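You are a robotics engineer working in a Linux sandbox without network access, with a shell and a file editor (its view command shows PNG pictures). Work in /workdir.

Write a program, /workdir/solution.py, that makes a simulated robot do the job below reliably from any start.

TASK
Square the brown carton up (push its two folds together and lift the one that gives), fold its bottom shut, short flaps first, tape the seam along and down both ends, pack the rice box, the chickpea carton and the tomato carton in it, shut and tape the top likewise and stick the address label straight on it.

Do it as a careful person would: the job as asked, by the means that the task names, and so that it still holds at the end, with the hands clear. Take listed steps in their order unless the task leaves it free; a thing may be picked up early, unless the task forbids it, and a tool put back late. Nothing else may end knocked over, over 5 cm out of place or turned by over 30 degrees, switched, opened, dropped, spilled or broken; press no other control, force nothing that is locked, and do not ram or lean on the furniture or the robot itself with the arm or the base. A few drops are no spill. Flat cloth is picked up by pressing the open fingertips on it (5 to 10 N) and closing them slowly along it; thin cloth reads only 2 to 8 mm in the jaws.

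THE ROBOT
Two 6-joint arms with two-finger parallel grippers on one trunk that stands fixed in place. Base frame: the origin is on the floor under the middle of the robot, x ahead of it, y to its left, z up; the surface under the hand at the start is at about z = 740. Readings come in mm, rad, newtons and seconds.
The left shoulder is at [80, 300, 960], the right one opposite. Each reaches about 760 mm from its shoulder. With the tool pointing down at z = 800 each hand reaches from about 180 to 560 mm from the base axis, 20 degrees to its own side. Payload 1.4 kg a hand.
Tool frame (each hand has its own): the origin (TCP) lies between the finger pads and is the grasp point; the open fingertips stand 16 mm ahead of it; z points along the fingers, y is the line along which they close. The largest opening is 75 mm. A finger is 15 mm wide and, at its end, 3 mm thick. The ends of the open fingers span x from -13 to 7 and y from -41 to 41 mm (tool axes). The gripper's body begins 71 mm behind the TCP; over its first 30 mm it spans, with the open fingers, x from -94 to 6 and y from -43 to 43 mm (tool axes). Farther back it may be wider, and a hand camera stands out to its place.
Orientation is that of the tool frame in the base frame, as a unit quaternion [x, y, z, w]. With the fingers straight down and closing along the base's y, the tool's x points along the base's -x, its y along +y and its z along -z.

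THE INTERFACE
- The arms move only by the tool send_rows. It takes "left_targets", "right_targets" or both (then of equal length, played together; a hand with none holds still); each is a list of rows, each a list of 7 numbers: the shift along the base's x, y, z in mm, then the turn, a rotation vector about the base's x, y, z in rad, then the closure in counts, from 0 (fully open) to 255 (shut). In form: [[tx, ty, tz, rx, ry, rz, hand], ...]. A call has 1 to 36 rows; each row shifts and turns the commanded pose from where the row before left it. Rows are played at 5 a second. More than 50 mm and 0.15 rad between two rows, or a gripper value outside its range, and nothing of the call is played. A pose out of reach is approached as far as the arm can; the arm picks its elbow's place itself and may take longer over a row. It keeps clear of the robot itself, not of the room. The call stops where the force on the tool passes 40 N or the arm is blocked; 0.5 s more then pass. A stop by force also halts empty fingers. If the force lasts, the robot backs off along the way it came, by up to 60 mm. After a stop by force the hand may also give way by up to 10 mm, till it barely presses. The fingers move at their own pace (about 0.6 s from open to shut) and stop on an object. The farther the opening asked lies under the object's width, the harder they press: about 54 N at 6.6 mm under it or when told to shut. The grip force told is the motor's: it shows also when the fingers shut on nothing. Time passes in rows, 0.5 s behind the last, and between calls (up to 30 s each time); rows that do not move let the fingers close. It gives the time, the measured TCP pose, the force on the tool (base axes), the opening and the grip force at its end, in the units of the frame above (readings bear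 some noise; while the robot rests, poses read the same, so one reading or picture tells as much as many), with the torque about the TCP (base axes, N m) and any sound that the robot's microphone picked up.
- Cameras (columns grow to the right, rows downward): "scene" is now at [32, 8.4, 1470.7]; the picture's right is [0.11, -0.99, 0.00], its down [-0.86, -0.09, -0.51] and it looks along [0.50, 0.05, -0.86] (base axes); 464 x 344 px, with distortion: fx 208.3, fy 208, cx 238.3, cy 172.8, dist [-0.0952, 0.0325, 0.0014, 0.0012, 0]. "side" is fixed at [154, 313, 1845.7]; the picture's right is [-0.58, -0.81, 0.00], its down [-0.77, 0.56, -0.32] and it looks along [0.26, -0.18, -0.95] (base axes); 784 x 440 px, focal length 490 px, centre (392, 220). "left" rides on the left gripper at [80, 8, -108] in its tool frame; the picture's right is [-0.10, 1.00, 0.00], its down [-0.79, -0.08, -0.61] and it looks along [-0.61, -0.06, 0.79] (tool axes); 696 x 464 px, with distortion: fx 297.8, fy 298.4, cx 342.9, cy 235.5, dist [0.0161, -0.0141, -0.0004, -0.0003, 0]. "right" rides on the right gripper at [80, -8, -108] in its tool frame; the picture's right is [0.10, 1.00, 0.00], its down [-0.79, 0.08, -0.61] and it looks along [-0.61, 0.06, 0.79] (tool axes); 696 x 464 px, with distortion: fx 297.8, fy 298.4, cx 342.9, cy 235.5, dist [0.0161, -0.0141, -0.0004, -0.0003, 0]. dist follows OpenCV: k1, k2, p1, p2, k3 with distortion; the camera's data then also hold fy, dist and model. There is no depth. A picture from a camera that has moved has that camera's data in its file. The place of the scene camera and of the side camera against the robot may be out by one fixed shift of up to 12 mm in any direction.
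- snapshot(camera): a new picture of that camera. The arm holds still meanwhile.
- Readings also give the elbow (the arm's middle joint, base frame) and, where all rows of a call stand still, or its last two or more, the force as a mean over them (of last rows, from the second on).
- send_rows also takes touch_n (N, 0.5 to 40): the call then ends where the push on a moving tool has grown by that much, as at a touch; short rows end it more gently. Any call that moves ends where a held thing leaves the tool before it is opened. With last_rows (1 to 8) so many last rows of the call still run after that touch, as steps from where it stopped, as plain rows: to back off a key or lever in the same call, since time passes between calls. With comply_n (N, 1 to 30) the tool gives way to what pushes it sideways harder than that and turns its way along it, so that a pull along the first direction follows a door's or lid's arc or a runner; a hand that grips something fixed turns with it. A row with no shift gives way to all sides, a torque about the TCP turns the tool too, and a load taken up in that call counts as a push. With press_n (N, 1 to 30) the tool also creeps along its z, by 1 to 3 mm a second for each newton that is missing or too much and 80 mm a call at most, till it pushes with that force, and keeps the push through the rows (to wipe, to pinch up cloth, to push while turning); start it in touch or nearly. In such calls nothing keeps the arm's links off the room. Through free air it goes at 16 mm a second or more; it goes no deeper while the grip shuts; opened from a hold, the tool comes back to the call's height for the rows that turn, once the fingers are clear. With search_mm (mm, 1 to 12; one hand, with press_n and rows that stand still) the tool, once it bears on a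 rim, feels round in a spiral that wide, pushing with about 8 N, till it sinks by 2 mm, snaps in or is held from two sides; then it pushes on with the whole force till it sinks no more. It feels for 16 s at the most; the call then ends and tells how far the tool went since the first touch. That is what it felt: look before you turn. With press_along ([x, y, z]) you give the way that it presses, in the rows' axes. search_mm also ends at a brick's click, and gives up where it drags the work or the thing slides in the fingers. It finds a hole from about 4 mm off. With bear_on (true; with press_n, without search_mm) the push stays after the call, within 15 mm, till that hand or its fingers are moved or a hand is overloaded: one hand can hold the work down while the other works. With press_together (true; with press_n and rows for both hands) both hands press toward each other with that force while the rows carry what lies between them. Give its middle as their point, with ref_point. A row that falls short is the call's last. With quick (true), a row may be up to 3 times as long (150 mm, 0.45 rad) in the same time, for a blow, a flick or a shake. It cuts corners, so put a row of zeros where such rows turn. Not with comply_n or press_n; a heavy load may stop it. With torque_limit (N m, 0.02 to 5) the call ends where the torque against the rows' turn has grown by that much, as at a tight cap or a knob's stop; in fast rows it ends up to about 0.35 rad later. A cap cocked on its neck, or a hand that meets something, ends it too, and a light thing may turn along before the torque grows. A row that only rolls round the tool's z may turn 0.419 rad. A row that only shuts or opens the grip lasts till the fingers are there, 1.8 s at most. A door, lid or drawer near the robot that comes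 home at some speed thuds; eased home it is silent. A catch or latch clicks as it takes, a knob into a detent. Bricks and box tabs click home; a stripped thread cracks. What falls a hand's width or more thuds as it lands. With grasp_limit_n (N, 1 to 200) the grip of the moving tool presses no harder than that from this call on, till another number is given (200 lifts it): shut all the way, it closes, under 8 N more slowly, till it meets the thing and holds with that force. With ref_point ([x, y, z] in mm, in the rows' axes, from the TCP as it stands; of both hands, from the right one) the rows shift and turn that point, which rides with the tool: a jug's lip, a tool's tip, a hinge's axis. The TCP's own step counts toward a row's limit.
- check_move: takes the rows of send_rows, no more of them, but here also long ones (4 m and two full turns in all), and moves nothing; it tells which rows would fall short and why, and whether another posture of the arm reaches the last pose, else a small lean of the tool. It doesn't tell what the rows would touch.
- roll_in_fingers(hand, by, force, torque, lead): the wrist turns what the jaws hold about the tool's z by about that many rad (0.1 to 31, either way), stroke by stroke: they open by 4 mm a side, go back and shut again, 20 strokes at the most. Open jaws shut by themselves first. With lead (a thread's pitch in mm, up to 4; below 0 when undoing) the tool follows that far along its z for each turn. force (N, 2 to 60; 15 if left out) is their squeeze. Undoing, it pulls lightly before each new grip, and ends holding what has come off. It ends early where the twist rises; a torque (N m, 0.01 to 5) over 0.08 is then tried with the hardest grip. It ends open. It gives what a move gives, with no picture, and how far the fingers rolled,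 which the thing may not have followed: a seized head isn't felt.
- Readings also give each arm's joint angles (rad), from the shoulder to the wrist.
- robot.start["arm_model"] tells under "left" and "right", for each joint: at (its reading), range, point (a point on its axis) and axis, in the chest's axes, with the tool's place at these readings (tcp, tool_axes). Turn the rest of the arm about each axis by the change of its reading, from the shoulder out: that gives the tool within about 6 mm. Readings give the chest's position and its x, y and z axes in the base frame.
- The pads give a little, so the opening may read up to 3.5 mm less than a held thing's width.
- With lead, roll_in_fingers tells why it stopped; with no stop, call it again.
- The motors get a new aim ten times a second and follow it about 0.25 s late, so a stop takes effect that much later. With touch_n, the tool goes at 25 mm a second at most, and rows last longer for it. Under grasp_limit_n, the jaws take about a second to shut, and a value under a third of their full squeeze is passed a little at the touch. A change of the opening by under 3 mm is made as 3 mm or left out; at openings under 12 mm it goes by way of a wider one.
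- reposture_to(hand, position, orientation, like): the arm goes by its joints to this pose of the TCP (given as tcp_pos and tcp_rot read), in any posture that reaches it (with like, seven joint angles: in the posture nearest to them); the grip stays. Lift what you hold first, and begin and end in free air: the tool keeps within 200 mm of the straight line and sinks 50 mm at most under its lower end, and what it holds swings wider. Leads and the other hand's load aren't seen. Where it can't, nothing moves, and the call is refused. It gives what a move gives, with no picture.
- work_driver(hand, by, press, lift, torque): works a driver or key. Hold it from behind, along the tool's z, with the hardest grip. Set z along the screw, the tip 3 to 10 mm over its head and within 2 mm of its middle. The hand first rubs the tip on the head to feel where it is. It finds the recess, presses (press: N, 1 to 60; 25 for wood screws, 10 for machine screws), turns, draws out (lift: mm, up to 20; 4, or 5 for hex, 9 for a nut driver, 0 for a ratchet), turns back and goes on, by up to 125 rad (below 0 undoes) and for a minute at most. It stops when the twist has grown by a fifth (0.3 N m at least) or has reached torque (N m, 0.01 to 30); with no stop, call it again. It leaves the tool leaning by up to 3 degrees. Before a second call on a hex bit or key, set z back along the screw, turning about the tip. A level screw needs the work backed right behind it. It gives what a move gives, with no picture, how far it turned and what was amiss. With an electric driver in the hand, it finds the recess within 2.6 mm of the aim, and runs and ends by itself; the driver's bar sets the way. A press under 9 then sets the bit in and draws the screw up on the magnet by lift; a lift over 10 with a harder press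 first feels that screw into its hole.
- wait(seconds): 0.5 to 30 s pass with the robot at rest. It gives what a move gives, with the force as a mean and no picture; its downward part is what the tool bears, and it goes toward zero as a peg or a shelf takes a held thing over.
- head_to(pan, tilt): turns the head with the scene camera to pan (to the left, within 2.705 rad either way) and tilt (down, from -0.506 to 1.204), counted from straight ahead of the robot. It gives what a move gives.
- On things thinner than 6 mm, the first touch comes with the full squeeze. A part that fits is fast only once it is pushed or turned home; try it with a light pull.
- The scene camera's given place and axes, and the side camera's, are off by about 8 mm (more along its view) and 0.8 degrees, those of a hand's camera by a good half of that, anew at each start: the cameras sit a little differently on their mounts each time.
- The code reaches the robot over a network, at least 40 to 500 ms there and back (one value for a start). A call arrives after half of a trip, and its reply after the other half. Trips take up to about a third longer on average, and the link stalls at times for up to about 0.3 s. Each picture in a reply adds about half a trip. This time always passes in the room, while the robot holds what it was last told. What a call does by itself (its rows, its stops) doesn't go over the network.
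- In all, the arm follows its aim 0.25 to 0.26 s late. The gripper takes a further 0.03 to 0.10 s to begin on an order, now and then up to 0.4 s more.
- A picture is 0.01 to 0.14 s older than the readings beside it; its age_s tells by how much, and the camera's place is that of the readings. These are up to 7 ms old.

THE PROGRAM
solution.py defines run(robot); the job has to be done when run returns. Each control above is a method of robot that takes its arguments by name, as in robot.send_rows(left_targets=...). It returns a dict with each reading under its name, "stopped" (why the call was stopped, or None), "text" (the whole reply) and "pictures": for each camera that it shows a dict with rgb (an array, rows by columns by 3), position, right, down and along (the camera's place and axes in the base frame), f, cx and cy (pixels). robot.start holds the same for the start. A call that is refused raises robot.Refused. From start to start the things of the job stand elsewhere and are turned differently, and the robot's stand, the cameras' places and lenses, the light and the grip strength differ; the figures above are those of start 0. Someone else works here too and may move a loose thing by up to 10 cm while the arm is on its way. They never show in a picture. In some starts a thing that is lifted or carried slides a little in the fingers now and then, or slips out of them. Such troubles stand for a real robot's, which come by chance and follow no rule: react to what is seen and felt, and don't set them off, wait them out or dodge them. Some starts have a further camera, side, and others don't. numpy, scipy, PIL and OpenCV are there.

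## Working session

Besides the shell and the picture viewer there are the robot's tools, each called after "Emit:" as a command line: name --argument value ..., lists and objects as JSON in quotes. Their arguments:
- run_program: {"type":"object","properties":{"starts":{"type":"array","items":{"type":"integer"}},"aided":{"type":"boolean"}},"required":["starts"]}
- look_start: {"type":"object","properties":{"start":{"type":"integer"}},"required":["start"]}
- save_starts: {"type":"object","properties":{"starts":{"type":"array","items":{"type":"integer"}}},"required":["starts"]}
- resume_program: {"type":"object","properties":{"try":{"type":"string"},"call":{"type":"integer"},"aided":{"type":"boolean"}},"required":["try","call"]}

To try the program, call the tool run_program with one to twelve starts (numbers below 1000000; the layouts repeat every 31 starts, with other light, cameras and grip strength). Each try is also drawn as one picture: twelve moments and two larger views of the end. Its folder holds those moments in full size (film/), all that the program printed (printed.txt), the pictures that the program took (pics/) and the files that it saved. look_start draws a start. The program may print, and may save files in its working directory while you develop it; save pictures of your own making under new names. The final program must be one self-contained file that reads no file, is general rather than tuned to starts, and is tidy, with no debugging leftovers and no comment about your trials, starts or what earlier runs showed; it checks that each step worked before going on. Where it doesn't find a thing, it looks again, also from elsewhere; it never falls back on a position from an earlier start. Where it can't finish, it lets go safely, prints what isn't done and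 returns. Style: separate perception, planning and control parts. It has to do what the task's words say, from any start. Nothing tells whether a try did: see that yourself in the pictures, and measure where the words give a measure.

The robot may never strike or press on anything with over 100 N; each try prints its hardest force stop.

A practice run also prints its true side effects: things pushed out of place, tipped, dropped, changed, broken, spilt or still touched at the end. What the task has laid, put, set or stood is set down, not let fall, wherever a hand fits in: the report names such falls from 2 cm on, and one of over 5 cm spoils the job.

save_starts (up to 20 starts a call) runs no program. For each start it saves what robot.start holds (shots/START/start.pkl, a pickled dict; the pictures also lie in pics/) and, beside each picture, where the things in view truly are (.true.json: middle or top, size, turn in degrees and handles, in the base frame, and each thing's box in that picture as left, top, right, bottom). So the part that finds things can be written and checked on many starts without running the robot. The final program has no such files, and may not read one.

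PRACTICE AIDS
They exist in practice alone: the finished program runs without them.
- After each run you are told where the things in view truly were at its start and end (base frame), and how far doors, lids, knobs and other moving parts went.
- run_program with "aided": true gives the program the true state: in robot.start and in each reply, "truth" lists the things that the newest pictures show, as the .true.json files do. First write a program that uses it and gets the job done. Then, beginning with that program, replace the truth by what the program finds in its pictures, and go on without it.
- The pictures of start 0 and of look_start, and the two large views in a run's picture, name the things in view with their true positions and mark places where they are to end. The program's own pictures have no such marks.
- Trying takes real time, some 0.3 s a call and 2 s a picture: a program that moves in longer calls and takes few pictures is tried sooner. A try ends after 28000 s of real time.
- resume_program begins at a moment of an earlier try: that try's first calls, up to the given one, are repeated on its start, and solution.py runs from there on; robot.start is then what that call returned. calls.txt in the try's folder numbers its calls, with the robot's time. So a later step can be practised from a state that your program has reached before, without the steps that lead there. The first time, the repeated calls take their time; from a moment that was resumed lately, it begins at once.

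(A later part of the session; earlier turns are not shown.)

```bash
cd /workdir; cat src/30_job.py
```

```text
# ---------------------------------------------------------------- control: the steps of the job

class Job:
    """Each step looks first at what is there, so that it can be tried again."""

    def __init__(self, robot):
        self.room = Room()
        self.hands = Hands(robot, self.room)
        self.eyes = Eyes(self.hands, self.room)
        self.holding = {}  # hand: the thing's name, the grasp and where the thing was taken
        self.packing = {}  # the grasp and the pitch of each item that has been on its way into the carton
        self.gun_home = self.workplace = self.turning = None

    def steps(self):
        return [("find the things", self.survey),
                ("make room", self.make_room),
                ("square the carton", self.square),
                ("stand it bottom up", self.stand),
                ("fold the short bottom flaps", self.fold_short),
                ("fold the long bottom flaps", self.fold_long),
                ("tape the bottom", self.tape),
                ("turn the carton over", self.turn_over),
                ("spread the short top flaps", self.spread),
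                *[("pack the " + name, lambda name=name: self.pack(name)) for name in ITEMS],
                ("shut the top", self.shut_top),
                ("tape the top", self.tape),
                ("stick the label on", self.label)]

    def persist(self, step, tries=3):
        """Tries a step again where it fails; a slip counts as half a try."""
        while True:
            try:
                return step()
            except (Failure, self.hands.robot.Refused) as failure:
                print('!!!', repr(failure))  # DEV
                tries -= 0.5 if isinstance(failure, Dropped) else 1
                if tries <= 0:
                    raise
                self.let_go()

    def let_go(self):
        """Puts back what the hands hold, takes them away, and looks for what fell from them."""
        H = self.hands
        for hand in HANDS:
            p, R = H.pose(hand)
            if np.linalg.norm(p - REST[hand][0]) > 30:
                H.go(hand, (p - R[:, 2] * 20 + EZ * 35, R), speed=80)
                H.settle(hand)
        for hand in HANDS:
            if len(H.held[hand]):
                with contextlib.suppress(Dropped):
                    self.put(hand, self.holding[hand][2])
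        self.rest(*HANDS)
        while self.holding:
            name, _, self.room.poses[name] = self.holding.popitem()[1]
            self.eyes.on_table(name)

    def rest(self, *hands):
        for hand in hands:
            if np.linalg.norm(self.hands.pose(hand)[0] - REST[hand][0]) > 30:
                self.hands.settle(hand)
                self.hands.move(hand, REST[hand])

    def survey(self):
        for hand in HANDS:
            if hand not in self.eyes.mounts:
                self.eyes.check_hand(hand)
        self.rest(*HANDS)
        self.eyes.survey()

    # ---- things in one hand

    def reach_for(self, name, planner):
        """Brings the hand over a thing, looking twice on the way. Gives the plan and the tool's pose for the grasp."""
        H, hand = self.hands, HAND_FOR[name]
        H.set_opening(hand, 60 if name == GUN else 75)
        for _ in range(3):
            plan = planner().checked()
            H.move(hand, raised(compose(self.room.poses[name], plan.grasp), 75))
            seen = self.eyes.close_up(hand, name)
            if seen is not None:
                H.go(hand, raised(compose(seen, plan.grasp), 48), speed=120, rest=1)
                H.settle(hand)
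                seen = self.eyes.close_up(hand, name)
            if seen is not None:
                return plan, compose(seen, plan.grasp)
            self.rest(hand)
            self.eyes.find(name)
        raise Failure("the %s is not under the hand" % name)

    def pick(self, name, planner):
        """Takes a thing by the grasp of a plan, which is made anew if the thing is not where it was. Gives the plan."""
        H, room, hand = self.hands, self.room, HAND_FOR[name]
        plan, tool = self.reach_for(name, planner)
        reached = H.go(hand, raised(tool, 35), tool, speed=80, rest=1)
        width = H.grip(hand, 0, rest=4, grasp_limit_n=200 if name == GUN else 35) if reached else 0
        if name in ITEMS and abs(width + 1 - room.sizes[name][2]) < 5:
            room.lay_on_side(name)
        elif abs(width + 1 - 2 * room.parts(name)[0].half[1]) < 7:
            if name == GUN and self.gun_home is None:
                self.gun_home = room.poses[GUN]
            self.holding[hand] = name, plan.grasp, room.poses.pop(name)
            p, R = inverse(plan.grasp)
            H.load(hand, room.spheres(name, (p, R)), [(EZ * GUN_WEIGHT, p + R @ GUN_MASS_CENTRE) if name == GUN else (EZ * 2.5, p)])
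            H.go(hand, raised(tool, 70), speed=120)
            return plan
        H.grip(hand, 75)
        H.go(hand, raised(tool, 75))
        raise Failure("the %s is not in the fingers as it should be" % name)

    def set_down(self, hand, tool, opening):
        """Lowers what the hand holds till it rests, and opens."""
        H = self.hands
        H.go(hand, raised(tool, 12), speed=120, rest=1)
        H.settle(hand)
        H.go(hand, raised(tool, -22), touch_n=4)
        print('   rests', H.pose(hand)[0][2] - tool[0][2])  # DEV
        H.load(hand)
        H.set_opening(hand, opening)
        H.go(hand, H.pose(hand), rest=3)
        del self.holding[hand]

    def put(self, hand, place):
        H, (name, grasp, _) = self.hands, self.holding[hand]
        tool = compose(place, grasp)
        H.move(hand, raised(tool, 65))
        self.set_down(hand, tool, 60 if name == GUN else 75)
        self.room.poses[name] = place
        H.go(hand, raised(tool, 75), speed=150)
        H.settle(hand)

    def relocate(self, name, planner):
        self.put(HAND_FOR[name], self.pick(name, planner).place)
        self.rest(HAND_FOR[name])
        self.eyes.find(name)

    def clear_away(self, name, keep_clear):
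        room = self.room
        if clearance(keep_clear, [part.moved(room.poses[name]) for part in room.parts(name)]) < 12:
            self.relocate(name, lambda: parking(room, name, working_grasps(room, name), keep_clear, for_now=True))

    def make_room(self):
        room = self.room
        self.workplace = fittest((Workplace(room, *place) for place in Workplace.PLACES), 0.5).checked()
        print('   workplace', np.append(self.workplace.flat.centre[:2], self.workplace.flat.psi))  # DEV
        keep_clear = self.workplace.keep_clear
        self.clear_away(CHICKPEA, keep_clear)
        self.clear_away(RICE, keep_clear)
        try:
            for_gun = parking(room, GUN, [TAPING_GRASP], keep_clear).place
        except Failure:
            for_gun = parking(room.imagined(room.carton, TOMATO), GUN, [TAPING_GRASP], keep_clear, for_now=True).place
        self.clear_away(TOMATO, np.vstack([keep_clear, room.spheres(GUN, for_gun) + vec(0, 0, 0, 20)]))
        self.clear_away(GUN, keep_clear)

    def draw_near(self, name, wanted):
        """Slides a thing that lies out of a grasp's reach towards the arm."""
        H, hand = self.hands, HAND_FOR[name]
        plan = Fetching(self.room, name, wanted).checked()
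        H.set_opening(hand, 0)
        H.move(hand, raised(plan.path[0], 50))
        level = self.touch_down(hand, plan.path[0])
        H.go(hand, pressed(raised(plan.path[0], level), plan.PUSH), speed=40, rest=1)
        H.go(hand, *[raised(pose, level) + ([(plan.pull, TIP)],) for pose in plan.path], speed=50, rest=1)
        p, R = H.pose(hand)
        H.go(hand, (p + EZ * 10, plan.path[-1][1]), (p + EZ * 70, plan.path[-1][1]), speed=120)
        self.rest(hand)
        self.eyes.find(name)

    def ready(self, name, wanted):
        """Looks for a thing and, if none of the wanted grasps can take it there, brings it where one can."""
        room = self.room
        self.eyes.find(name)
        for _ in range(4):
            if best_fitness(room, name, room.poses[name], wanted) > 0.15:
                return
            try:
                parking(room, name, wanted, Workplace.ZONE, for_now=True)
            except Failure:
                self.draw_near(name, wanted)
            else:
                self.relocate(name, lambda: parking(room, name, wanted, Workplace.ZONE, for_now=True))
        raise Failure("the %s cannot be taken" % name)

    def return_gun(self):
        room = self.room
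        if self.gun_home is None:
            return
        for shift in range(0, 200, 20):
            place = room.carton.but(xy=room.carton.centre + EY * shift, psi=90 if shift else room.carton.psi)
            if clearance(room.spheres(GUN, self.gun_home), place.parts()) > 35:
                break
        self.bring(place)
        self.rest(*HANDS)
        self.ready(GUN, [g for g in grasps_of(room, GUN) if grasp_fitness(room, GUN, self.gun_home, g) > 0.1] or grasps_of(room, GUN))
        self.relocate(GUN, lambda: Moving(room, GUN, self.gun_home))
        if np.linalg.norm(room.poses[GUN][0] - self.gun_home[0]) > 30:
            raise Failure("the tape gun is not back in its place")

    # ---- the carton

    def confirm(self, *states):
        """Finds the carton, with the arms out of the way if need be; it has to be in the first of these states."""
        if self.eyes.find_carton(*states) != 0:
            self.rest(*HANDS)
            found = self.eyes.find_carton(*states)
            if found != 0:
                raise Failure("the carton is not to be seen" if found is None else "the carton has not followed")

    def approach(self, planner):
        """Takes the hands to where a plan for the carton begins; plans anew if the carton is not where it was."""
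        H = self.hands
        for tried in range(3):
            plan = planner().checked()
            for hand, path in plan.paths.items():
                H.set_opening(hand, plan.opening)
                H.move(hand, path[0])
            if tried == 2 or not self.eyes.carton_moved():
                return plan
            self.rest(*HANDS)
            self.confirm()

    def touch_down(self, hand, pose):
        """Brings a fingertip down on what lies at that pose; gives how much higher its readings are there."""
        H = self.hands
        H.go(hand, raised(pose, 20), speed=120, rest=1)
        H.settle(hand)
        H.go(hand, raised(pose, -22), touch_n=4)
        return H.pose(hand)[0][2] - pose[0][2]

    def drag(self, goal):
        H = self.hands
        paths = self.approach(lambda: Dragging(self.room, goal)).paths
        level = {h: self.touch_down(h, paths[h][1]) for h in HANDS}
        print('   level', level)  # DEV
        H.play({h: [pressed(raised(pose, level[h]), 6) for pose in paths[h][1:-1]] for h in HANDS}, speed=60, rest=1)
        H.play({h: paths[h][-1:] for h in HANDS}, speed=120)
        H.settle(*HANDS)
        self.confirm(between(self.room.carton, goal, 0.8))

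    def square(self):
        H, room = self.hands, self.room
        if not room.carton.flat:
            return
        self.confirm()
        for _ in range(3):
            if room.carton.distance(self.workplace.flat) > 25:
                self.drag(self.workplace.flat)
        plan = self.approach(lambda: Squaring(room))
        left = plan.carton.left
        H.set_opening("right", 4)
        level = self.touch_down("left", plan.outside("left"))
        H.bear("left", raised(plan.outside("left"), level), 3)
        level = self.touch_down("right", plan.outside("right"))
        H.go("right", raised(plan.outside("right"), level + 2.5))
        H.shift("right", left * (2 * plan.OUTSIDE + 30), touch_n=4)
        drift = {h: H.tip(h) - plan.fold(h, 0) - left * SIDE[h] * 3 for h in HANDS}
        print('   drift', drift, level, 'span', H.span())  # DEV

        def squeeze(*steps, **options):
            H.play({h: [plan.squeezing(h, drift[h], *step) for step in steps] for h in HANDS}, **options)
            print('   span %.1f of %.1f' % (H.span(), plan.span(steps[-1][0])))  # DEV
            if steps[-1][0] < 30 and H.span() < plan.span(steps[-1][0]) - 18:
                raise Failure("a fingertip slipped over its fold")

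        for steps in (((0, 0), (0, 5)), ((2, 8), (6, 11)), ((12, 15), (18, 19))):
            squeeze(*steps, speed=15, rest=1)
        squeeze((20, 6), (30, 5), (45, 5), speed=70)
        squeeze((60, 4), (75, 4), (90, 4), speed=70)
        H.go("right", plan.bending(drift["right"], 90, 7), speed=30)
        p, R = H.pose("left")
        H.go("left", (p + EZ * 8, R), (p + left * 40 + EZ * 60, R), speed=120)
        opened = room.carton = plan.carton.but(flat=False, xy=plan.carton.centre + left * (drift["left"] @ left))
        self.rest("left")
        H.go("right", *[plan.bending(drift["right"], *step) for step in ((100, 7), (110, 6), (120, 5), (plan.BEYOND, 4))],
             speed=60, rest=2)
        H.go("right", *[plan.bending(drift["right"], *step) for step in ((120, 4), (110, 4), (100, 3), (97, 0, 15))], speed=60)
        H.shift("right", EZ * 30 - left * 60, speed=100)
        H.settle("right")
        self.confirm(opened, plan.carton)

    def transfer(self, planner):
        """Clamps the carton between the hands and takes it to the plan's goal."""
        H, plan = self.hands, self.approach(planner)
        (start, end), before = plan.ends, self.room.carton
        H.play(plan.paths, speed=60)
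        tumbling = plan.goal.tip != before.tip
        if H.carry([start, raised(start, 5)] + plan.way + [raised(end, k) for k in (4, 0, -2, -4)], plan.force):
            H.play({h: [plan.at(h, raised(end, -4), 6), plan.at(h, end, plan.OUTSIDE + 12)] for h in HANDS}, speed=40)
            H.settle(*HANDS)
            self.confirm(plan.goal, *plan.goal.other_ways_up() * tumbling)
            return
        line, middle = unit(H.tip("left") - H.tip("right")) * vec(1, 1, 0), (H.tip("left") + H.tip("right")) / 2
        H.play({h: [(H.pose(h)[0] + line * SIDE[h] * 75, H.pose(h)[1])] for h in HANDS}, speed=120, rest=3)
        H.settle(*HANDS)
        states = [c.but(xy=middle, psi=heading(line)) for c in [before] + before.other_ways_up() * tumbling]
        self.eyes.find_carton(*states)
        self.rest(*HANDS)
        self.eyes.find_carton(*states)
        raise Dropped("the carton has left the hands")

    def bring(self, goal):
        for _ in range(2):
            if self.room.carton.distance(goal) > 22:
                self.transfer(lambda: Carrying(self.room, goal))

    def bring_for(self, planner, places, enough):
        """Leaves the carton where it is if a plan fits there, or else brings it to the first place where one does."""
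        room = self.room
        cartons = [room.carton] + [room.carton.but(xy=xy, psi=psi) for xy, psi in places if xy[0] > room.edge + 65]
        self.bring(fittest((planner(room.imagined(carton)) for carton in cartons), enough).carton)
        self.rest(*HANDS)

    def tumble(self, planner, start, goal):
< truncated lines 317-388 >
        H.go("left", plan.at(58), plan.at(Carton.BENT), speed=60)
        H.grip("left", 36)
        H.go("left", plan.at(Carton.BENT, 55), speed=80)
        H.settle("left")
        self.rest("left")
        self.confirm(plan.carton.with_long_flap(away, Carton.BENT), plan.carton)

    def crease(self, plan):
        """Presses a long flap home and lets it go."""
        H, pose = self.hands, plan.arc[-1][:2]
        H.bear("left", pose, 10)
        self.eyes.peek()  # DEV
        self.arrived("left", pose, "long")
        if H.pose("left")[0][2] < pose[0][2] - 22:
            raise Failure("a long flap is not under the fingertips")
        H.go("left", pose, raised(pose, 75), speed=120)
        H.settle("left")
        self.rest(*HANDS)
        self.confirm(plan.carton.with_long_flap(plan.away, Carton.FOLDED))

    def spread(self):
        H, room = self.hands, self.room
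        if room.carton.short == 0:
            self.bring_for(Filling, Filling.PLACES, 0.6)
        paths = self.approach(lambda: Spreading(room)).paths
        H.play(paths, speed=90, rest=1)
        H.play({h: [raised(paths[h][-2], 20), raised(paths[h][-3], 70)] for h in HANDS}, speed=120)
        H.settle(*HANDS)
        before, room.carton = room.carton, room.carton.but(short=Carton.SPREAD)
        self.rest(*HANDS)
        self.confirm(room.carton, before)

    def shut_top(self):
        if self.room.carton.long[0] == 0:
            self.fold_over_items()
        self.fold_long()

    def fold_over_items(self):
        """The items leave room to crease the left short flap only; the right one is held till a long flap covers it."""
        H, room = self.hands, self.room
        paths = self.approach(lambda: Creasing(room, np.linspace(-65, 85, 9), 28)).paths
        c = room.carton
        hold, deep = short_flap_path("right", c, [97], 28)[0], short_flap_path("left", c, (100, 118, 135, 152) + Creasing.HOME)
        plan = Folding(room.imagined(c.but(short=Carton.CREASED)), -1, 0, -25, hold).checked()
        H.play(paths, speed=90)
        H.go("right", hold, speed=50)
        H.bear("right", hold, 15)
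        self.arrived("right", hold, "short")
        H.go("left", *deep, speed=70, rest=2)
        self.eyes.peek()  # DEV
        H.go("left", *deep[::-1], raised(short_flap_path("left", c, [60])[0], 70), speed=120)
        H.settle("left")
        room.carton = plan.carton
        H.move("left", plan.paths["left"][0])
        H.go("left", plan.paths["left"][1], speed=70)
        H.play({"left": plan.arc[:4], "right": plan.against(H.goal["right"], 15)[:4]}, speed=70)
        self.eyes.peek()  # DEV
        H.go("right", hold, (hold[0] - hold[1][:, 2] * 140, hold[1]), speed=140)
        H.settle("right")
        H.go("left", *plan.arc[4:], speed=70)
        self.crease(plan)

    # ---- packing

    def pack(self, name):
        H, room, hand = self.hands, self.room, HAND_FOR[name]
        if name in self.packing and not self.eyes.on_table(name) and self.packed(name):
            return
        self.ready(name, working_grasps(room, name))
        self.confirm()
        self.packing[name] = self.pick(name, lambda: Packing(room, name)).choice
        way = Packing.way(room, name, *self.packing[name])
        H.move(hand, way[0])
        if self.eyes.carton_moved():
            raise Failure("the carton is no longer where it was")
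        H.go(hand, *way[1:-1], speed=110)
        self.set_down(hand, way[-1], H.opening(hand) + 8)
        H.go(hand, *way[-2:0:-1], speed=120)
        H.settle(hand)
        if not self.packed(name):
            raise Failure("the %s is not in the carton" % name)

    def packed(self, name):
        """Looks into the carton for an item."""
        hand, c = HAND_FOR[name], self.room.carton
        self.hands.move(hand, Packing.way(self.room, name, *self.packing[name])[1])
        share = self.eyes.share(hand, COLOUR_OF[name], c.inside().corners())
        print('   share', name, round(share, 3))  # DEV
        self.rest(hand)
        if share > 0.02:
            self.room.poses.pop(name, None)
        return share > 0.02

    # ---- tape and label

    def tape(self):
        H, room = self.hands, self.room
        self.bring_for(Taping, Taping.PLACES, 0.5)
        self.ready(GUN, [TAPING_GRASP])
        self.confirm()
        self.pick(GUN, lambda: Taking(room, GUN, TAPING_GRASP))
        strip = Strip(H, self.eyes, Taping(room).checked())
        strip.run()
        self.put("right", self.holding["right"][2])
        self.rest("right")
        self.eyes.find(GUN)
        self.confirm(room.carton, room.carton.untaped())
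        if self.eyes.taped_share() < 0.9:
            raise Failure("the tape does not cover the seam")

    def take_label(self, plan):
        H = self.hands
        H.set_opening("left", 26)
        H.move("left", plan.taking(self.room.poses[FEEDER], 60, 30))
        label = self.eyes.close_up("left", FEEDER)
        if label is None:
            raise Failure("the label is not before the hand")
        H.go("left", plan.taking(label, 35), speed=80, rest=1)
        H.settle("left")
        label = self.eyes.close_up("left", FEEDER) or label
        for back in (0, 5, 9):
            H.go("left", plan.taking(label, back), speed=50, rest=1)
            if H.grip("left", 0, grasp_limit_n=20) < 2:
                break
            H.grip("left", 26)
        H.go("left", plan.taking(label, back, 25), speed=30)
        H.go("left", plan.taking(label, back, 90), speed=60)
        if self.eyes.share("left", "white", FEEDER_PARTS[1].moved(label).corners()) > 0.5:
            H.grip("left", 26)
            raise Failure("the label has not come off")

    def label(self):
        H, room = self.hands, self.room
        self.confirm()
        if self.eyes.find_label() is not None:
            return
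        self.eyes.find(FEEDER)
        plan = Labelling(room).checked()
        self.take_label(plan)
        H.move("left", plan.laying(100))
        H.go("left", plan.laying(70, -13), speed=60, rest=1)
        H.settle("left")
        H.picture("scene")  # DEV
        H.go("left", *[plan.laying(z, -13 * min(z / 48, 1) ** 2) for z in (60, 45, 30, 15, 6)], speed=40)
        H.picture("scene")  # DEV
        H.set_opening("right", 0)
        H.move("right", raised(plan.pressing(-35, 0), 40))
        level = self.touch_down("right", plan.pressing(-35, 0))
        H.go("right", pressed(raised(plan.pressing(-35, 0), level), 5), speed=40)
        H.grip("left", 14)
        H.go("left", plan.laying(8, 30), speed=20)
        H.go("left", plan.laying(40, 80), speed=80)
        self.rest("left")
        H.picture("scene")  # DEV
        for spot in ((-42, 22), (-42, -22), (0, -22), (0, 22), (42, 22), (42, -22)):
            H.shift("right", EZ * 22, speed=100)
            H.go("right", raised(plan.pressing(*spot), level + 12), speed=100)
            H.go("right", raised(plan.pressing(*spot), level - 12), touch_n=4)
            H.goal["right"] = H.pose("right")
        H.shift("right", EZ * 50, speed=100)
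        self.rest("right")
        self.confirm()
        if self.eyes.find_label() is None:
            raise Failure("the label is not on the carton")


class Strip:
    """Lays one strip of tape with the gun that the right hand holds."""

    def __init__(self, hands, eyes, plan):
        self.hands, self.eyes, self.plan = hands, eyes, plan
        self.begun = False

    def run(self):
        H = self.hands
        self.begin()
        try:
            self.first_half()
            self.second_half()
        except Failure:
            H.play({hand: [H.pose(hand)] for hand in HANDS}, speed=80)
            self.free_left()
            H.settle("right")
            H.go("right", self.plan.off(H.pose("right")), speed=120)
            raise
        self.cut()

    def free_left(self):
        """Lifts the left hand off the carton and takes it away."""
        H = self.hands
        if np.linalg.norm(H.pose("left")[0] - REST["left"][0]) > 30:
            H.go("left", H.goal["left"], raised(H.goal["left"], 45), speed=100)
            H.settle("left")
            H.move("left", REST["left"])

    def roll(self, *steps, **options):
        """Low on a wall the tape may part on the end of the other strip, which does no harm."""
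        self.hands.go("right", *[self.plan.at(*step) for step in steps], **options)
        roller(self, self.plan)  # DEV
        if self.begun and steps[-1][1] > -35 and "snap" in self.hands.heard():
            raise Failure("the tape has parted")

    def steady(self, step):
        """Brings the free roller to a place, against the pull of the tape."""
        self.roll(step, speed=40, rest=1)
        self.hands.settle("right")
        self.roll(step, speed=40, rest=1)

    def miss(self, along, height):
        return self.plan.roller(self.hands.pose("right")) - vec(along, 0, height)

    def correct(self, axis, along, height):
        """Corrects the roller's readings on one axis by the place where it is known to touch; gives by how much."""
        miss = self.miss(along, height)
        self.plan.offset[axis] += miss[axis]
        if abs(self.plan.offset[axis] - self.plan.USUAL_OFFSET[axis]) > 33 or np.linalg.norm(miss) > 42:
            raise Failure("the roller is not on the carton")
        return abs(miss[axis])

    def feel(self, axis, step):
        """Pushes the roller against the carton till it stays where it is expected."""
        for _ in range(3):
            self.roll(step, speed=30, rest=1)
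            if self.correct(axis, *step[:2]) < 8:
                return
        raise Failure("the carton gives way to the roller")

    def line_up(self):
        """Corrects the roller's readings by where it is seen."""
        plan = self.plan
        roller = plan.roller(self.hands.pose("right"))
        seen = self.eyes.find_roller(plan.carton, plan.carton.point(*roller + EZ * plan.carton.rim))
        if seen is not None:
            plan.offset[:2] += roller[:2] - seen

    def begin(self):
        """Finds the roller's height on the table, holds the long flaps down and sets the roller in line with the seam."""
        H, plan = self.hands, self.plan
        H.move("right", plan.beside(60))
        H.go("right", plan.beside(18), speed=80, rest=1)
        H.settle("right")
        H.go("right", plan.beside(-35), touch_n=4)
        plan.offset[2] += plan.roller(H.pose("right"))[2] - plan.roller(plan.beside(0))[2]
        roller(self, self.plan)  # DEV
        self.line_up()
        H.go("right", plan.beside(30), plan.at(-plan.WALL - 45, 10, plan.FIRST_NOSE), speed=100, rest=1)
        H.settle("right")
        H.set_opening("left", 75)
        H.move("left", plan.on_seam(80, 56))
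        H.go("left", plan.on_seam(48, 47), *[pressed(plan.on_seam(z, tilt), force) for z, tilt, force in
                                             ((25, 42, 4), (2, 40, 10))], speed=50)
        H.bear("left", plan.on_seam(0, 40), 16)
        self.roll((-plan.WALL - 22, 0, plan.FIRST_NOSE), speed=80, rest=1)
        self.line_up()

    def lay(self, start, end, speed):
        """Rolls on to the end. If the tape is not heard to run, the roller is set on anew at the start, and harder."""
        back = unit(vec(*start[3])) * (-10, 10)
        for harder in (1.0, 1.3):
            if harder > 1:
                print('   NO RIP')  # DEV
                self.roll(*[(*np.add(step[:2], back), step[2]) for step in (end, start)], start[:3], speed=40)
                self.roll((*start[:3], np.multiply(start[3], harder)), speed=30, rest=1)
            push = np.multiply(end[3], harder)
            self.roll((*end[:3], push), speed=speed, rest=1)
            sounds, short = self.hands.heard(), self.miss(*end[:2])[2]
            if end[1] < start[1] and short > 3:
                self.roll((end[0], end[1] - min(short, 20), end[2], push), speed=speed, rest=1)
                sounds += self.hands.heard()
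            if "rip" in (sounds if self.begun else sounds.rpartition("snap")[2]):
                self.begun = True
                return
        raise Failure("the tape does not run")

    def first_half(self):
        H, plan, r = self.hands, self.plan, ROLLER_RADIUS
        wall, tail, nose, corner = -plan.WALL, -plan.TAIL, plan.FIRST_NOSE, -Carton.END + 16
        self.roll((wall - 22, 0, nose), (wall - 22, tail, nose), speed=80, rest=1)
        self.roll((wall + 6, tail, nose), speed=30)
        self.feel(0, (wall, tail, nose, plan.RIGHT_WALL))
        self.lay((wall, tail, nose, plan.RIGHT_WALL), (wall, -12, nose, plan.RIGHT_WALL), 22)
        self.roll((wall, -6, nose, (4, 0)), (wall, -2, nose, (1, 0)), speed=30)
        for height in (r + 12, r + 24):
            self.roll((wall - 2, height, nose), (corner + 5, height - 2, nose), speed=40, rest=1)
            if self.miss(corner, height)[0] > -9:
                break
        self.roll((corner + 5, r - 4, nose), speed=30, rest=1)
        self.feel(2, (corner, r, nose, plan.TOP))
        self.line_up()
        self.lay((corner, r, nose, plan.TOP), self.stop(0), 40)
        self.eyes.peek()  # DEV
        H.go("left", plan.on_seam(5, 40), plan.on_seam(60, 50), speed=100)
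        H.settle("left")
        H.room.carton = plan.carton.taped()
        H.move("left", REST["left"])

    def stop(self, k):
        along, nose = self.plan.stops[k]
        return along, ROLLER_RADIUS, nose, self.plan.TOP

    def second_half(self):
        H, plan, r = self.hands, self.plan, ROLLER_RADIUS
        end, wall, level = Carton.END, plan.WALL, plan.level
        self.roll(self.stop(1), speed=60)
        for k in range(1, len(plan.stops)):
            if k > 1:
                self.lay(self.stop(k - 1), self.stop(k), 50)
            self.feel(2, self.stop(k))
            self.line_up()
        H.set_opening("left", 0)
        H.move("left", raised(plan.hold, 35))
        H.go("left", plan.hold, pressed(plan.hold, 18), speed=50, rest=1)
        self.roll((end - 6, r, level, plan.TOP), speed=30)
        self.roll((end - 4, r, level, (0, 1)), (wall + 10, r + 2, level - 3), speed=40)
        top, bottom = (wall, -19, level - 7, plan.LEFT_WALL), (wall, -plan.TAIL, level - 13, plan.LEFT_WALL)
        self.steady((wall + 12, *top[1:3]))
        H.play({"left": [plan.bracing(plan.hold)], "right": [plan.at(wall - 3, *top[1:3])]}, speed=30)
        self.feel(0, top)
        self.eyes.peek()  # DEV
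        self.lay(top, bottom, 22)
        self.eyes.peek()  # DEV
        H.play({"left": [pressed(plan.hold, 18)], "right": [plan.at(wall + 10, *bottom[1:3])]}, speed=40)
        self.free_left()

    def cut(self):
        """Drawn away from the wall, the tape parts at the blade."""
        wall, tail = self.plan.WALL, self.plan.TAIL
        self.hands.go("right", *[self.plan.at(*step) for step in (
            (wall + 20, -tail, 50), (wall + 60, 20 - tail, 35), (wall + 60, 70, 20))], speed=120)
        print('   cut:', self.hands.heard())  # DEV
        self.hands.settle("right")
```

```bash
cd /workdir; sed -n 312,392p src/30_job.py; cat src/40_run.py; cat src/20_control.py
```

```text
        cartons = [room.carton] + [room.carton.but(xy=xy, psi=psi) for xy, psi in places if xy[0] > room.edge + 65]
        self.bring(fittest((planner(room.imagined(carton)) for carton in cartons), enough).carton)
        self.rest(*HANDS)

    def tumble(self, planner, start, goal):
        """Gives the carton a quarter turn, from where it is if that is about the start and the hands can do it there."""
        room = self.room
        if room.carton.distance(start) > 70 or planner(room.imagined(room.carton, GUN, *ITEMS), goal).fit < 0.15:
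            self.bring(start)
        if planner(room, goal).fit < 0.15:
            keep_clear = np.vstack([Workplace.ZONE, planner(room.imagined(room.carton, GUN, *ITEMS), goal).spheres()])
            for name in (*ITEMS, GUN):
                self.clear_away(name, keep_clear)
        self.transfer(lambda: planner(room, goal))

    def stand(self):
        room, place = self.room, self.workplace
        if room.carton.tip == 0:
            self.tumble(Standing, place.side, place.standing)
        for _ in range(2):
            if abs(room.carton.skew) > 7:
                if Standing(room, place.standing).fit < 0.1:
                    self.bring(place.standing)
                self.transfer(lambda: Standing(room, place.standing))

    def turn_over(self):
        room = self.room
        if room.carton.tip == 90:
            self.turning = fittest((Turning(room, xy) for xy in Turning.PLACES), 0.55).checked()
            self.tumble(Carrying, self.turning.first, self.turning.side)
        if room.carton.tip != 270:
            self.tumble(Carrying, self.turning.side.but(tip=room.carton.tip), self.turning.upright)

    # ---- flaps

    def arrived(self, hand, pose, what):
        if self.hands.pose(hand)[0][2] > pose[0][2] + 20:
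            raise Failure("a %s flap did not go down" % what)

    def fold_short(self):
        H, room = self.hands, self.room
        paths = self.approach(lambda: Creasing(room, np.linspace(-22, 152, 11))).paths
        H.play(paths, speed=80)
        for hand in HANDS:
            self.arrived(hand, paths[hand][-1], "short")
            H.go(hand, *short_flap_path(hand, room.carton, Creasing.HOME), speed=60, rest=1)
            self.eyes.peek()  # DEV
            H.go(hand, paths[hand][-1], speed=80)
        H.play({h: paths[h][-2:3:-2] + [raised(paths[h][2], 50)] for h in HANDS}, speed=120)
        H.settle(*HANDS)
        self.confirm(room.carton.but(short=Carton.CREASED))

    def fold_long(self):
        room = self.room
        if max(room.carton.long) == 0:
            self.bring_for(Closing, Taping.PLACES, 0.6)
        for away in (-1, 1):
            if room.carton.long[away > 0] == 0:
                self.bring_for(lambda imagined: Bending(imagined, away), Taping.PLACES, 0.25)
                self.bend(away)
            if room.carton.long[away > 0] < Carton.FOLDED:
                self.bring_for(lambda imagined: Folding(imagined, away), Taping.PLACES, 0.25)
                plan = self.approach(lambda: Folding(room, away))
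                self.hands.go("left", plan.paths["left"][1], *plan.arc, speed=70)
                self.crease(plan)

    def bend(self, away):
        H, plan = self.hands, self.approach(lambda: Bending(self.room, away))
        H.go("left", plan.at(0), speed=60, rest=1)
        width = H.grip("left", 0, rest=4, grasp_limit_n=200)
        self.eyes.peek()  # DEV
        if width > 8:
            H.grip("left", plan.opening)
            H.go("left", plan.at(0, 55), speed=80)
            raise Failure("a long flap is not between the fingers")
        H.go("left", *[plan.at(angle) for angle in plan.ANGLES], speed=50, rest=2)
        self.eyes.peek()  # DEV
        H.go("left", plan.at(58), plan.at(Carton.BENT), speed=60)
        H.grip("left", 36)
        H.go("left", plan.at(Carton.BENT, 55), speed=80)
        H.settle("left")


def run(robot):
    job = Job(robot)
    steps = job.steps()
    for k, (_, step) in enumerate(steps):
        try:
            job.persist(step)
        except Exception as failure:
            print("Not done: %s (%s)." % ("; ".join(name for name, _ in steps[k:]), failure))
            break
    for what, step in (("clear the hands", job.let_go), ("put the tape gun back", job.return_gun)):
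        try:
            job.persist(step)
        except Exception as failure:
            print("Not done: %s (%s)." % (what, failure))


# ---------------------------------------------------------------- control

class Hands:
    """Plays paths on both arms. A waypoint is a pose, with a list of (force, tool point) if the tool is to push."""

    def __init__(self, robot, room):
        self.robot, self.room = robot, room
        self.read = robot.start
        self.aim = {h: self.pose(h) for h in HANDS}
        self.goal = dict(self.aim)
        self.closure = {h: 0 for h in HANDS}
        self.weight = {h: [] for h in HANDS}
        self.held = {h: NOTHING for h in HANDS}

    def load(self, hand, spheres=NOTHING, weight=()):
        """Tells what a hand holds: its spheres and its (force, point) in the tool frame."""
        self.held[hand], self.weight[hand] = spheres, list(weight)

    def pose(self, hand):
        return (np.array(self.read[hand + "_tcp_pos"], float),
                Rot.from_quat(self.read[hand + "_tcp_rot"]).as_matrix())

    def tip(self, hand):
        return compose(self.pose(hand), (TIP, np.eye(3)))[0]

    def span(self):
        return np.linalg.norm(self.tip("left") - self.tip("right"))

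    def force(self, hand):  # DEV
        return np.array(self.read[hand + "_ft_force"], float)  # DEV

    def opening(self, hand):
        return float(self.read[hand + "_opening"])

    def heard(self):
        """The sounds of the last call."""
        return " ".join(line[6:] for line in self.read["text"].splitlines() if line.startswith("heard"))

    def set_opening(self, hand, mm):
        """The opening that the next rows of this hand ask for."""
        self.closure[hand] = int(np.clip(round(255 * (1 - mm / 75.0)), 0, 255))

    def command(self, hand, waypoint):
        return ARM[hand].pushing(*waypoint[:2], self.weight[hand] + (waypoint[2] if len(waypoint) > 2 else []))

    def rows(self, paths, speed, spin):
        """Rows for each hand; the hands pass their waypoints together."""
        rows = {h: [] for h in paths}
        at = {h: self.aim[h] for h in paths}
        for k in range(max(len(p) for p in paths.values())):
            steps = {}
            for h, path in paths.items():
                p, R = self.command(h, path[min(k, len(path) - 1)])
                steps[h] = np.concatenate([p - at[h][0], rotvec(R @ at[h][1].T)])
                at[h] = p, R
            n = max(max(np.linalg.norm(s[:3]) / min(speed / 5, 48), np.linalg.norm(s[3:]) / min(spin / 5, 0.145))
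                    for s in steps.values())
            n = max(1, int(np.ceil(n - 1e-6)))
            for h, s in steps.items():
                rows[h] += [s / n] * n
        return rows

    def send(self, rows, **options):
        """One call of the robot. True if all rows were played."""
        self.read = self.robot.send_rows(**options, **{
            h + "_targets": [[float(x) for x in row] + [self.closure[h]] for row in r] for h, r in rows.items()})
        ended = bool(self.read["stopped"]) or "out of reach" in self.read["text"]
        for h, r in rows.items():
            if ended or "press_n" in options:
                self.aim[h] = self.goal[h] = self.pose(h)
            else:
                for row in r:
                    self.aim[h] = self.aim[h][0] + row[:3], Rot.from_rotvec(row[3:]).as_matrix() @ self.aim[h][1]
        self.trace(rows)  # DEV
        for h in HANDS:
            if len(self.held[h]) and (self.opening(h) < 12 or "left the tool" in self.read["text"]):
                self.load(h)
                raise Dropped("the %s hand lost what it held" % h)
        return not ended

    def play(self, paths, speed=200.0, spin=0.7, rest=0, **options):
        """Moves the hands through their waypoints. True if they went all the way."""
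        rows = {h: r + [np.zeros(6)] * rest for h, r in self.rows(paths, speed, spin).items()}
        self.goal.update({h: path[-1][:2] for h, path in paths.items()})
        return all(self.send({h: r[first:first + 36] for h, r in rows.items()}, **options)
                   for first in range(0, len(next(iter(rows.values()))), 36))

    def carry(self, poses, force):
        """Both hands press on what is between them and take it through these poses, one to a row.
        False if they come closer on the way: then it has left them."""
        spans = []
        for part in [poses[:1] * 8] + [poses[k:k + 5] for k in range(0, len(poses) - 1, 4)]:
            rows = [np.concatenate([b[0] - a[0], rotvec(b[1] @ a[1].T)]) for a, b in zip(part, part[1:])]
            middle = part[0][0] - self.pose("right")[0]
            through = self.send({h: rows for h in HANDS}, press_n=force, press_together=True, ref_point=middle.tolist())
            spans.append(self.span())
            self.tilt(part)  # DEV
            if not through or spans[-1] < max(spans[-3:]) - 9:
                print('   SLIP', np.array(spans))  # DEV
                return False
        print('   spans', np.array(spans).round().astype(int))  # DEV
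        return True

    def go(self, hand, *waypoints, **options):
        return self.play({hand: list(waypoints)}, **options)

    def shift(self, hand, d, **options):
        return self.go(hand, (self.goal[hand][0] + d, self.goal[hand][1]), **options)

    def bear(self, hand, pose, force):
        """Presses the fingertips down on what lies at about that pose, whatever its height."""
        for _ in range(2):
            self.go(hand, pressed(pose, force), speed=60, rest=1)
            pose = raised(pose, self.tip(hand)[2] - (pose[0] + pose[1] @ TIP)[2])

    def grip(self, hand, mm, rest=3, **options):
        """Opens or shuts the fingers where they are; gives the opening."""
        self.set_opening(hand, mm)
        self.send({hand: [np.zeros(6)] * (rest + 1)}, **options)
        return self.opening(hand)

    def settle(self, *hands):
        """In free air: lets the next rows make up what the tool lies off its goal."""
        for h in hands:
            self.aim[h] = self.command(h, self.pose(h))

    def trim(self, hand, normal):
        """In touch: lets the next rows make up what the tool lies off its goal, but for the way along the normal."""
        (p, R), (aim_p, aim_R), (goal_p, goal_R) = self.pose(hand), self.aim[hand], self.goal[hand]
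        off = p - goal_p
        self.aim[hand] = aim_p + off - normal * (off @ normal), R @ goal_R.T @ aim_R

    def spheres(self, hand):
        return spheres_at(hand, [self.pose(hand)], self.opening(hand), self.held[hand])[0]

    def move(self, hand, pose, *without):
        """Takes a hand to a pose on a path that is clear of the room, but for the named things."""
        other = HANDS[hand == "left"]
        opening = max(self.opening(hand), 75 * (1 - self.closure[hand] / 255))
        for _ in range(2):
            q = route(hand, ARM[hand].joints(self.pose(hand)), ARM[hand].joints(pose), opening, self.held[hand],
                      self.room.boxes(*without), self.spheres(other))
            if q is None:
                raise Failure("no free way for the %s hand" % hand)
            through = self.play({hand: thinned(list(zip(*ARM[hand].place(q[:-1]))) + [pose])}, speed=240.0)
            self.settle(hand)
            if through or np.linalg.norm(self.pose(hand)[0] - pose[0]) < 12:
                self.goal[hand] = pose
                return
        raise Failure("the %s hand was held up on its way" % hand)

    def picture(self, camera):
        reply = self.robot.snapshot(camera=camera)
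        self.seen(camera, reply)  # DEV
        return reply["pictures"][camera]


def thinned(poses):
    """Leaves out poses that are less than a row apart."""
    kept = [poses[0]]
    for pose, after in zip(poses[1:], poses[2:]):
        if np.linalg.norm(after[0] - kept[-1][0]) > 46 or np.linalg.norm(rotvec(after[1] @ kept[-1][1].T)) > 0.135:
            kept.append(pose)
    return kept + poses[1:][-1:]
```

```bash
cd /workdir; sed -n 1,330p src/15_plans.py
```

```text
# ---------------------------------------------------------------- planning: grasps, places and paths

def fitness(hand, poses, opening, boxes, held=NOTHING):
    """1 for poses well within reach and clear of the boxes, 0 or less for those that are not."""
    margin = reach(hand, poses) / 0.2
    if margin <= 0:
        return margin
    return min(1.0, margin, clearance(spheres_at(hand, poses, opening, held), boxes) / 25)


class Plan:
    """fit: the lowest score among the choices made; the plan can be played if that is above zero.
    A plan for the carton has paths for both hands, which begin in free air with the fingers at its opening."""
    fit, opening = 1.0, 0.0

    def choose(self, candidates, score):
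        top, choice = max(((score(c), c) for c in candidates), key=lambda pair: pair[0])
        self.fit = min(self.fit, top)
        return choice

    def checked(self):
        print('    plan', type(self).__name__, round(self.fit, 2))  # DEV
        if self.fit <= 0:
            raise Failure("no way found for " + type(self).__name__.lower())
        return self


def fittest(plans, enough=0.7):
    """The first plan that fits well, or else the best."""
    tried = []
    for plan in plans:
        if plan.fit >= enough:
            return plan
        tried.append(plan)
    return max(tried, key=lambda plan: plan.fit)


def between(start, goal, k):
    """The carton on its way from one place to another."""
    return start.but(xy=start.centre + (goal.centre - start.centre) * k, psi=start.psi + (goal.psi - start.psi) * k)


def leaning(hand, point, lean):
    """A tool orientation that points down, leaning away from the arm's shoulder."""
    return turn(EZ, heading(point - ARM[hand].base)) @ turn(EY, -lean) @ frame(-EZ, EY)


def along_seam(hand, carton, tilt, lean):
    """A tool that comes from its own end of the carton, tilted from upright, with the camera outward."""
    outward = carton.left * SIDE[hand]
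    return turn(carton.left, -lean) @ frame_zx(-EZ - outward * np.tan(np.radians(tilt)), outward)


def pressed(pose, force):
    """A waypoint at which the fingertips push down."""
    return pose[0], pose[1], [(-EZ * force, TIP)]


# ---- things in one hand

def grasp_from_above(point, lean, yaw=0):
    """A tool pose in a lying thing's frame that closes across the thing's y; with no yaw the camera is towards -x."""
    return np.array(point, float), turn(EZ, yaw) @ turn(EY, -lean) @ frame(-EZ, EY)


TAPING_GRASP = grasp_from_above((-45, -17, -5), 0, 180)


def grasps_of(room, name):
    if name == GUN:
        return [grasp_from_above((-80, -17, -3), lean) for lean in (10, 20, 30, 0)] + [TAPING_GRASP]
    return [grasp_from_above((0, 0, room.sizes[name][2] / 2 - 12), lean, yaw) for lean in (5, 15, 25, 35) for yaw in (0, 180)]


def grasp_fitness(room, name, pose, grasp):
    tool = compose(pose, grasp)
    others = room.boxes(name, "table") if room.carton_in_way else room.boxes(name, "table", "carton")
    return fitness(HAND_FOR[name], [tool, raised(tool, 60)], 75, others)


def best_fitness(room, name, pose, grasps):
    return max(grasp_fitness(room, name, pose, grasp) for grasp in grasps)


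class Taking(Plan):
    def __init__(self, room, name, grasp):
        self.grasp, self.fit = grasp, grasp_fitness(room, name, room.poses[name], grasp)


class Moving(Plan):
    """A grasp that serves both where a thing is and where it is to go."""

    def __init__(self, room, name, place):
        self.place = place
        self.grasp = self.choose(grasps_of(room, name), lambda g: min(
            grasp_fitness(room, name, pose, g) for pose in (room.poses[name], place)))


def working_grasps(room, name):
    """The grasps by which a thing can do its part."""
    if name == GUN:
        return [TAPING_GRASP]
    upright = room.imagined(Carton((450, 0), 90, tip=270, shut=1, short=Carton.SPREAD))
    return [option[1] for option in Packing.options(upright, name) if option[0] > 0.65]


def parking(room, name, working, keep_clear, for_now=False):
    """The move to the nearest place that is clear of some spheres and where a working grasp is easy, or for now any."""
    now, hand, others = room.poses[name], HAND_FOR[name], room.boxes(name, "table")
    taking = best_fitness(room, name, now, grasps_of(room, name))
    if taking <= 0.05:
        raise Failure("the %s is out of reach" % name)
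    places = [(vec(x, SIDE[hand] * y, now[0][2]), turn(EZ, yaw)) for x in range(280, 660, 20) for y in range(240, 740, 20)
              for yaw in range(-180, 180, 15)]
    places.sort(key=lambda p: np.linalg.norm(p[0] - now[0]) + 30 * np.linalg.norm(p[1] - now[1]))
    makeshift = [(0.3, grasps_of(room, name), 25), (0.15, grasps_of(room, name), 14)]
    for least, wanted, gap in [(0.7, working, 25), (0.3, working, 25)] + makeshift * for_now:
        for place in places:
            parts = [part.moved(place) for part in room.parts(name)]
            if parts[len(parts) // 2].corners()[:, 0].min() < room.edge + 10:
                continue
            grasps = [g for g in wanted if reach(hand, [compose(place, g)]) > 0.2 * least]
            if not grasps or clearance(keep_clear, parts) < gap or clearance(room.spheres(name, place), others) < gap + 10:
                continue
            if best_fitness(room, name, place, grasps) > least:
                plan = Moving(room, name, place)
                if plan.fit > min(least, taking) / 2:
                    return plan
    raise Failure("no free place for the " + name)


class Fetching(Plan):
    """Fingertips pressed on top of a thing slide it to where it can be grasped, by a wanted grasp if that can be."""
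    PUSH, PULL = 12.0, 7.0

    def __init__(self, room, name, wanted):
        hand, (p, R), part = HAND_FOR[name], room.poses[name], room.parts(name)[name == GUN]
        top, others = p + R @ (part.centre + EZ * part.half[2]), room.boxes(name, "table")
        lying = room.spheres(name, (p, R))

        def worth(shift):
            gap = clearance(lying + np.append(shift, 0) * vec(0.4, 0.7, 1)[:, None, None], others)
            if gap < min(10, clearance(lying, others)) or top[0] + shift[0] < room.edge + 90:
                return -1.0
            return min(0.7, gap / 60 + 0.3, max(best_fitness(room, name, (p + shift, R), wanted), best_fitness(
                room, name, (p + shift, R), grasps_of(room, name)) / 2)) - np.linalg.norm(shift) / 2000

        def path(choice):
            tool = leaning(hand, top, choice[0]) @ turn(EZ, choice[1])
            return [tool_at(tool, top + shift * k) for k in (0, 0.2, 0.6, 1.1)]

        shift = self.choose([turn(EZ, a) @ EX * d for a in range(90, 271, 15) for d in range(60, 320, 30)], worth)
        self.pull = unit(shift) * self.PULL - EZ * self.PUSH
        self.path = path(self.choose(itertools.product(range(0, 60, 5), (-90, 0, 90)), lambda c: min(0.6, fitness(
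            hand, path(c) + [raised(path(c)[0], 50)], 0, others)) - c[0] / 300 + abs(c[1]) / 9000))


# ---- opening the carton

class Dragging(Plan):
    """Two fingertips pressed on the flat carton slide it over the table; it stays behind them a little."""
    LAG = 12.0

    def __init__(self, room, goal):
        way = [between(room.carton, goal, k) for k in np.linspace(0, 1 + self.LAG / room.carton.distance(goal), 6)]
        boxes, self.paths = room.boxes("table", "carton"), {}
        for hand, spots in (("left", (70, 95, 40)), ("right", (-240, -265, -200))):
            def path(choice):
                points = [c.point(choice[0], -choice[1], TABLE + 12) for c in way]
                poses = [tool_at(leaning(hand, p, choice[2]), p) for p in points]
                return [raised(poses[0], 50)] + poses + [raised(poses[-1], 60)]

            self.paths[hand] = path(self.choose(itertools.product(spots, (0, 20, 35), (5, 12, 20)),
                                                lambda c: fitness(hand, path(c), 0, boxes) - c[2] / 200))


class Squaring(Plan):
    """Fingertip paths that raise the flat carton: the left tip at the fold that stays down, the right at the other."""
    OUTSIDE, BEYOND = 25.0, 139.0

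    def __init__(self, room):
        self.carton = room.carton
        boxes = room.boxes("table", "carton")

        def score(hand, **choice):
            vars(self).update(choice)
            return fitness(hand, self.sweep(hand), 0, boxes)

        self.lean = self.choose((15, 20, 8), lambda c: score("left", lean=c))
        self.swing = self.choose(range(0, 60, 5), lambda c: score("right", swing=c))
        self.paths = {hand: self.sweep(hand) for hand in HANDS}

    def tool(self, hand, tilt):
        c = self.carton
        R = turn(c.ahead, -SIDE[hand] * tilt)
        R = R @ turn(c.left, -self.lean) if hand == "left" else turn(EZ, -self.swing) @ R
        return R @ frame(-EZ, c.left)

    def spoke(self, angle):
        """The direction of the end walls when the carton is open by that angle."""
        return EZ * np.sin(np.radians(angle)) - self.carton.left * np.cos(np.radians(angle))

    def fold(self, hand, angle):
        c = self.carton
        low = c.point(c.LENGTH / 2, 0, TABLE)
        return low if hand == "left" else low - c.left * c.LENGTH + self.spoke(angle) * c.WIDTH + EZ * c.BOARD

    def at(self, hand, angle):
        tilts = (36, 36, 45, 45) if hand == "left" else (45, 55, 55, 45)
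        return tool_at(self.tool(hand, np.interp(angle, (0, 30, 90, 120), tilts)), self.fold(hand, angle))

    def outside(self, hand):
        """Where a fingertip comes down to the table."""
        point = self.fold(hand, 0) + self.carton.left * SIDE[hand] * self.OUTSIDE
        return tool_at(self.at(hand, 0)[1], vec(point[0], point[1], TABLE))

    def squeezing(self, hand, drift, angle, force):
        """A waypoint at which the fingertips push the folds together. drift: where the fold was felt, less where it was seen."""
        line = unit(self.fold("left", angle) - self.fold("right", angle))
        p, R = self.at(hand, angle)
        if hand == "left":
            return p + drift, R, [(-line * vec(1, 1, 0) * force - EZ * (2 + 0.15 * force), TIP)]
        return p + drift - EZ * min(angle, 6), R, [(line * force, TIP)]

    def span(self, angle):
        return np.linalg.norm(self.fold("left", angle) - self.fold("right", angle))

    def bending(self, drift, angle, force, back=0.0):
        """A waypoint at which the right fingertips alone bend the walls past square, so that they stay square."""
        p, R = self.at("right", angle)
        return p + drift + self.spoke(angle) * back, R, [(-(self.spoke(angle) + EZ) / 2 * force, TIP)]

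    def sweep(self, hand):
        return [raised(self.outside(hand), 60), self.outside(hand)] + \
               [self.at(hand, a) for a in (0, 30, 60, 90) + (() if hand == "left" else (self.BEYOND,))]


# ---- the carton between both hands

class Clamping(Plan):
    """A way of holding the carton between both hands by its end walls, and the poses of the line between them."""
    OUTSIDE = 26.0

    def follow(self, start, goal, spot, marks):
        """Takes a spot (y, z) of the carton through marks: the share of the travel, the height and the hands' turn."""
        first, last = (c.centre + c.axes @ vec(0, *spot) - EZ * TABLE for c in (start, goal))

        def pose(share, height, angle):
            return (vec(*(first + (last - first) * share)[:2], TABLE + height),
                    turn(EZ, start.psi + (goal.psi - start.psi) * min(share, 1)) @ turn(EX, angle))

        marks = np.array([(0, first[2], 0), *marks, (1, last[2], marks[-1][2])])
        travel = start.distance(start.but(xy=start.centre + last - first, psi=goal.psi))
        counts = [int(np.ceil(step.max() / 14)) or 6 for step in np.abs(np.diff(marks, axis=0)) * vec(travel, 1, 2.5)]
        self.goal, self.overhang, self.ends = goal, start.overhang(150), (pose(*marks[0]), pose(*marks[-1]))
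        self.way = [pose(*mark) for a, b, n in zip(marks, marks[1:], counts) for mark in np.linspace(a, b, n + 1)[1:]][:-1]

    @property
    def paths(self):
        return {hand: [self.at(hand, self.ends[0], gap) for gap in (self.gap(hand) + 12, 8)] for hand in HANDS}

    def at(self, hand, pose, outside=0.0):
        return compose(pose, tool_at(self.tools[hand], EX * SIDE[hand] * (Carton.END + outside)))

    def gap(self, hand):
        return self.OUTSIDE + self.overhang * (hand == "right")

    def sweep(self, hand):
        return [self.at(hand, pose) for pose in self.way[::3]] + \
               [self.at(hand, self.ends[0], self.gap(hand)), self.at(hand, self.ends[1], self.OUTSIDE)]

    def spheres(self):
        return np.vstack([spheres_at(hand, self.sweep(hand), self.opening).reshape(-1, 4) for hand in HANDS])


class Standing(Clamping):
    """Open fingers, flat on the end walls, square the limp carton and stand it bottom up if it is not so already."""
    opening, force, SPLAY = 60.0, 10.0, 14.0

    def __init__(self, room, goal):
        start, boxes, self.tools = room.carton, room.boxes("carton"), {}

        def score(choice):
            back, spot = turn(EX, choice[0] + start.tip) @ EZ, vec(0, 0, choice[1])
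            cartons = [start.but(tip=tip) for tip in range(start.tip, 91, 15)]
            self.follow(start, goal, spot[1:], [(k, (c.centre + c.axes @ spot)[2] - TABLE + 20, c.tip - start.tip)
                                                for k, c in zip(np.linspace(0, 1, len(cartons)), cartons)])
            for h in HANDS:
                self.tools[h] = frame_zx(-SIDE[h] * EX + back * np.tan(np.radians(self.SPLAY)), -back)
            return min(fitness(h, self.sweep(h), self.opening, boxes) for h in HANDS) - choice[1] / 400

        score(self.choose(itertools.product(range(85, 125, 5), (0, 20, 40)), score))


class Carrying(Clamping):
    """Closed fingertips carry the carton, or let it swing a quarter turn, by a spot from which it hangs as it is to rest."""
    SPOTS = {0: (0, 15), 90: (16, 0), 180: (-13, -30), 270: (-10, 0), 360: (-13, 30)}
    TUMBLES = {(90, 180): ((0, -60), [(0.1, 165, 20), (0.35, 200, 45), (0.45, 217, 55), (0.8, 192, 55), (1.2, 176, 55)]),
               (180, 270): ((-36, 30), [(1, 100, 35), (1, 126, 60), (1, 126, 60)]),
               (360, 270): ((-36, -30), [(1, 100, -35), (1, 126, -60), (1, 126, -60)])}

    def __init__(self, room, goal):
        start, boxes, self.tools = room.carton, room.boxes("carton"), {}
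        self.force = 7.5 if all(name in room.poses for name in ITEMS) else 10.0
        spot = self.SPOTS[start.tip]
        height = (start.centre + start.axes @ vec(0, *spot))[2] - TABLE + (2 if start.tip == 0 else 14)
        self.follow(start, goal, *self.TUMBLES.get((start.tip, goal.tip), (spot, [(0, height, 0), (1, height, 0)])))
        for hand in HANDS:
            def score(choice):
                lean, swing = choice
                self.tools[hand] = turn(EZ, swing) @ turn(EX, -lean) @ frame(-EZ - EX * SIDE[hand] * np.tan(np.radians(50)), EX)
                return fitness(hand, self.sweep(hand), 0, boxes) - abs(lean - 30) / 1000 - abs(swing) / 200

            swings = (0, -20, 20) if abs(start.psi - goal.psi) > 20 else (0,)
            score(self.choose(itertools.product(range(-20, 110, 10), swings), score))


class Workplace(Plan):
    """A place where the flat carton can be squared and stood up, and the spheres that have to be free for that."""
    PLACES = [((x, y), psi) for y, psi in ((0, 90), (25, 95), (55, 100), (-20, 90)) for x in (472, 455, 440, 420, 400, 380)]
    ZONE = Box((480, -70, TABLE + 22), (300, 540, 44)).spheres()  # stays free for the squared carton

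    def __init__(self, room, xy, psi):
        side = self.side = Carton(xy, psi, skew=18)
        self.flat = side.but(xy=side.centre - side.left * Squaring.OUTSIDE, flat=True)
        self.standing = Carton((min(xy[0], max(435, room.edge + 92)), xy[1]), psi, tip=90)
        room = room.imagined(room.carton, GUN, *ITEMS)
        plans = Squaring(room.imagined(self.flat)), Standing(room.imagined(side), self.standing)
```

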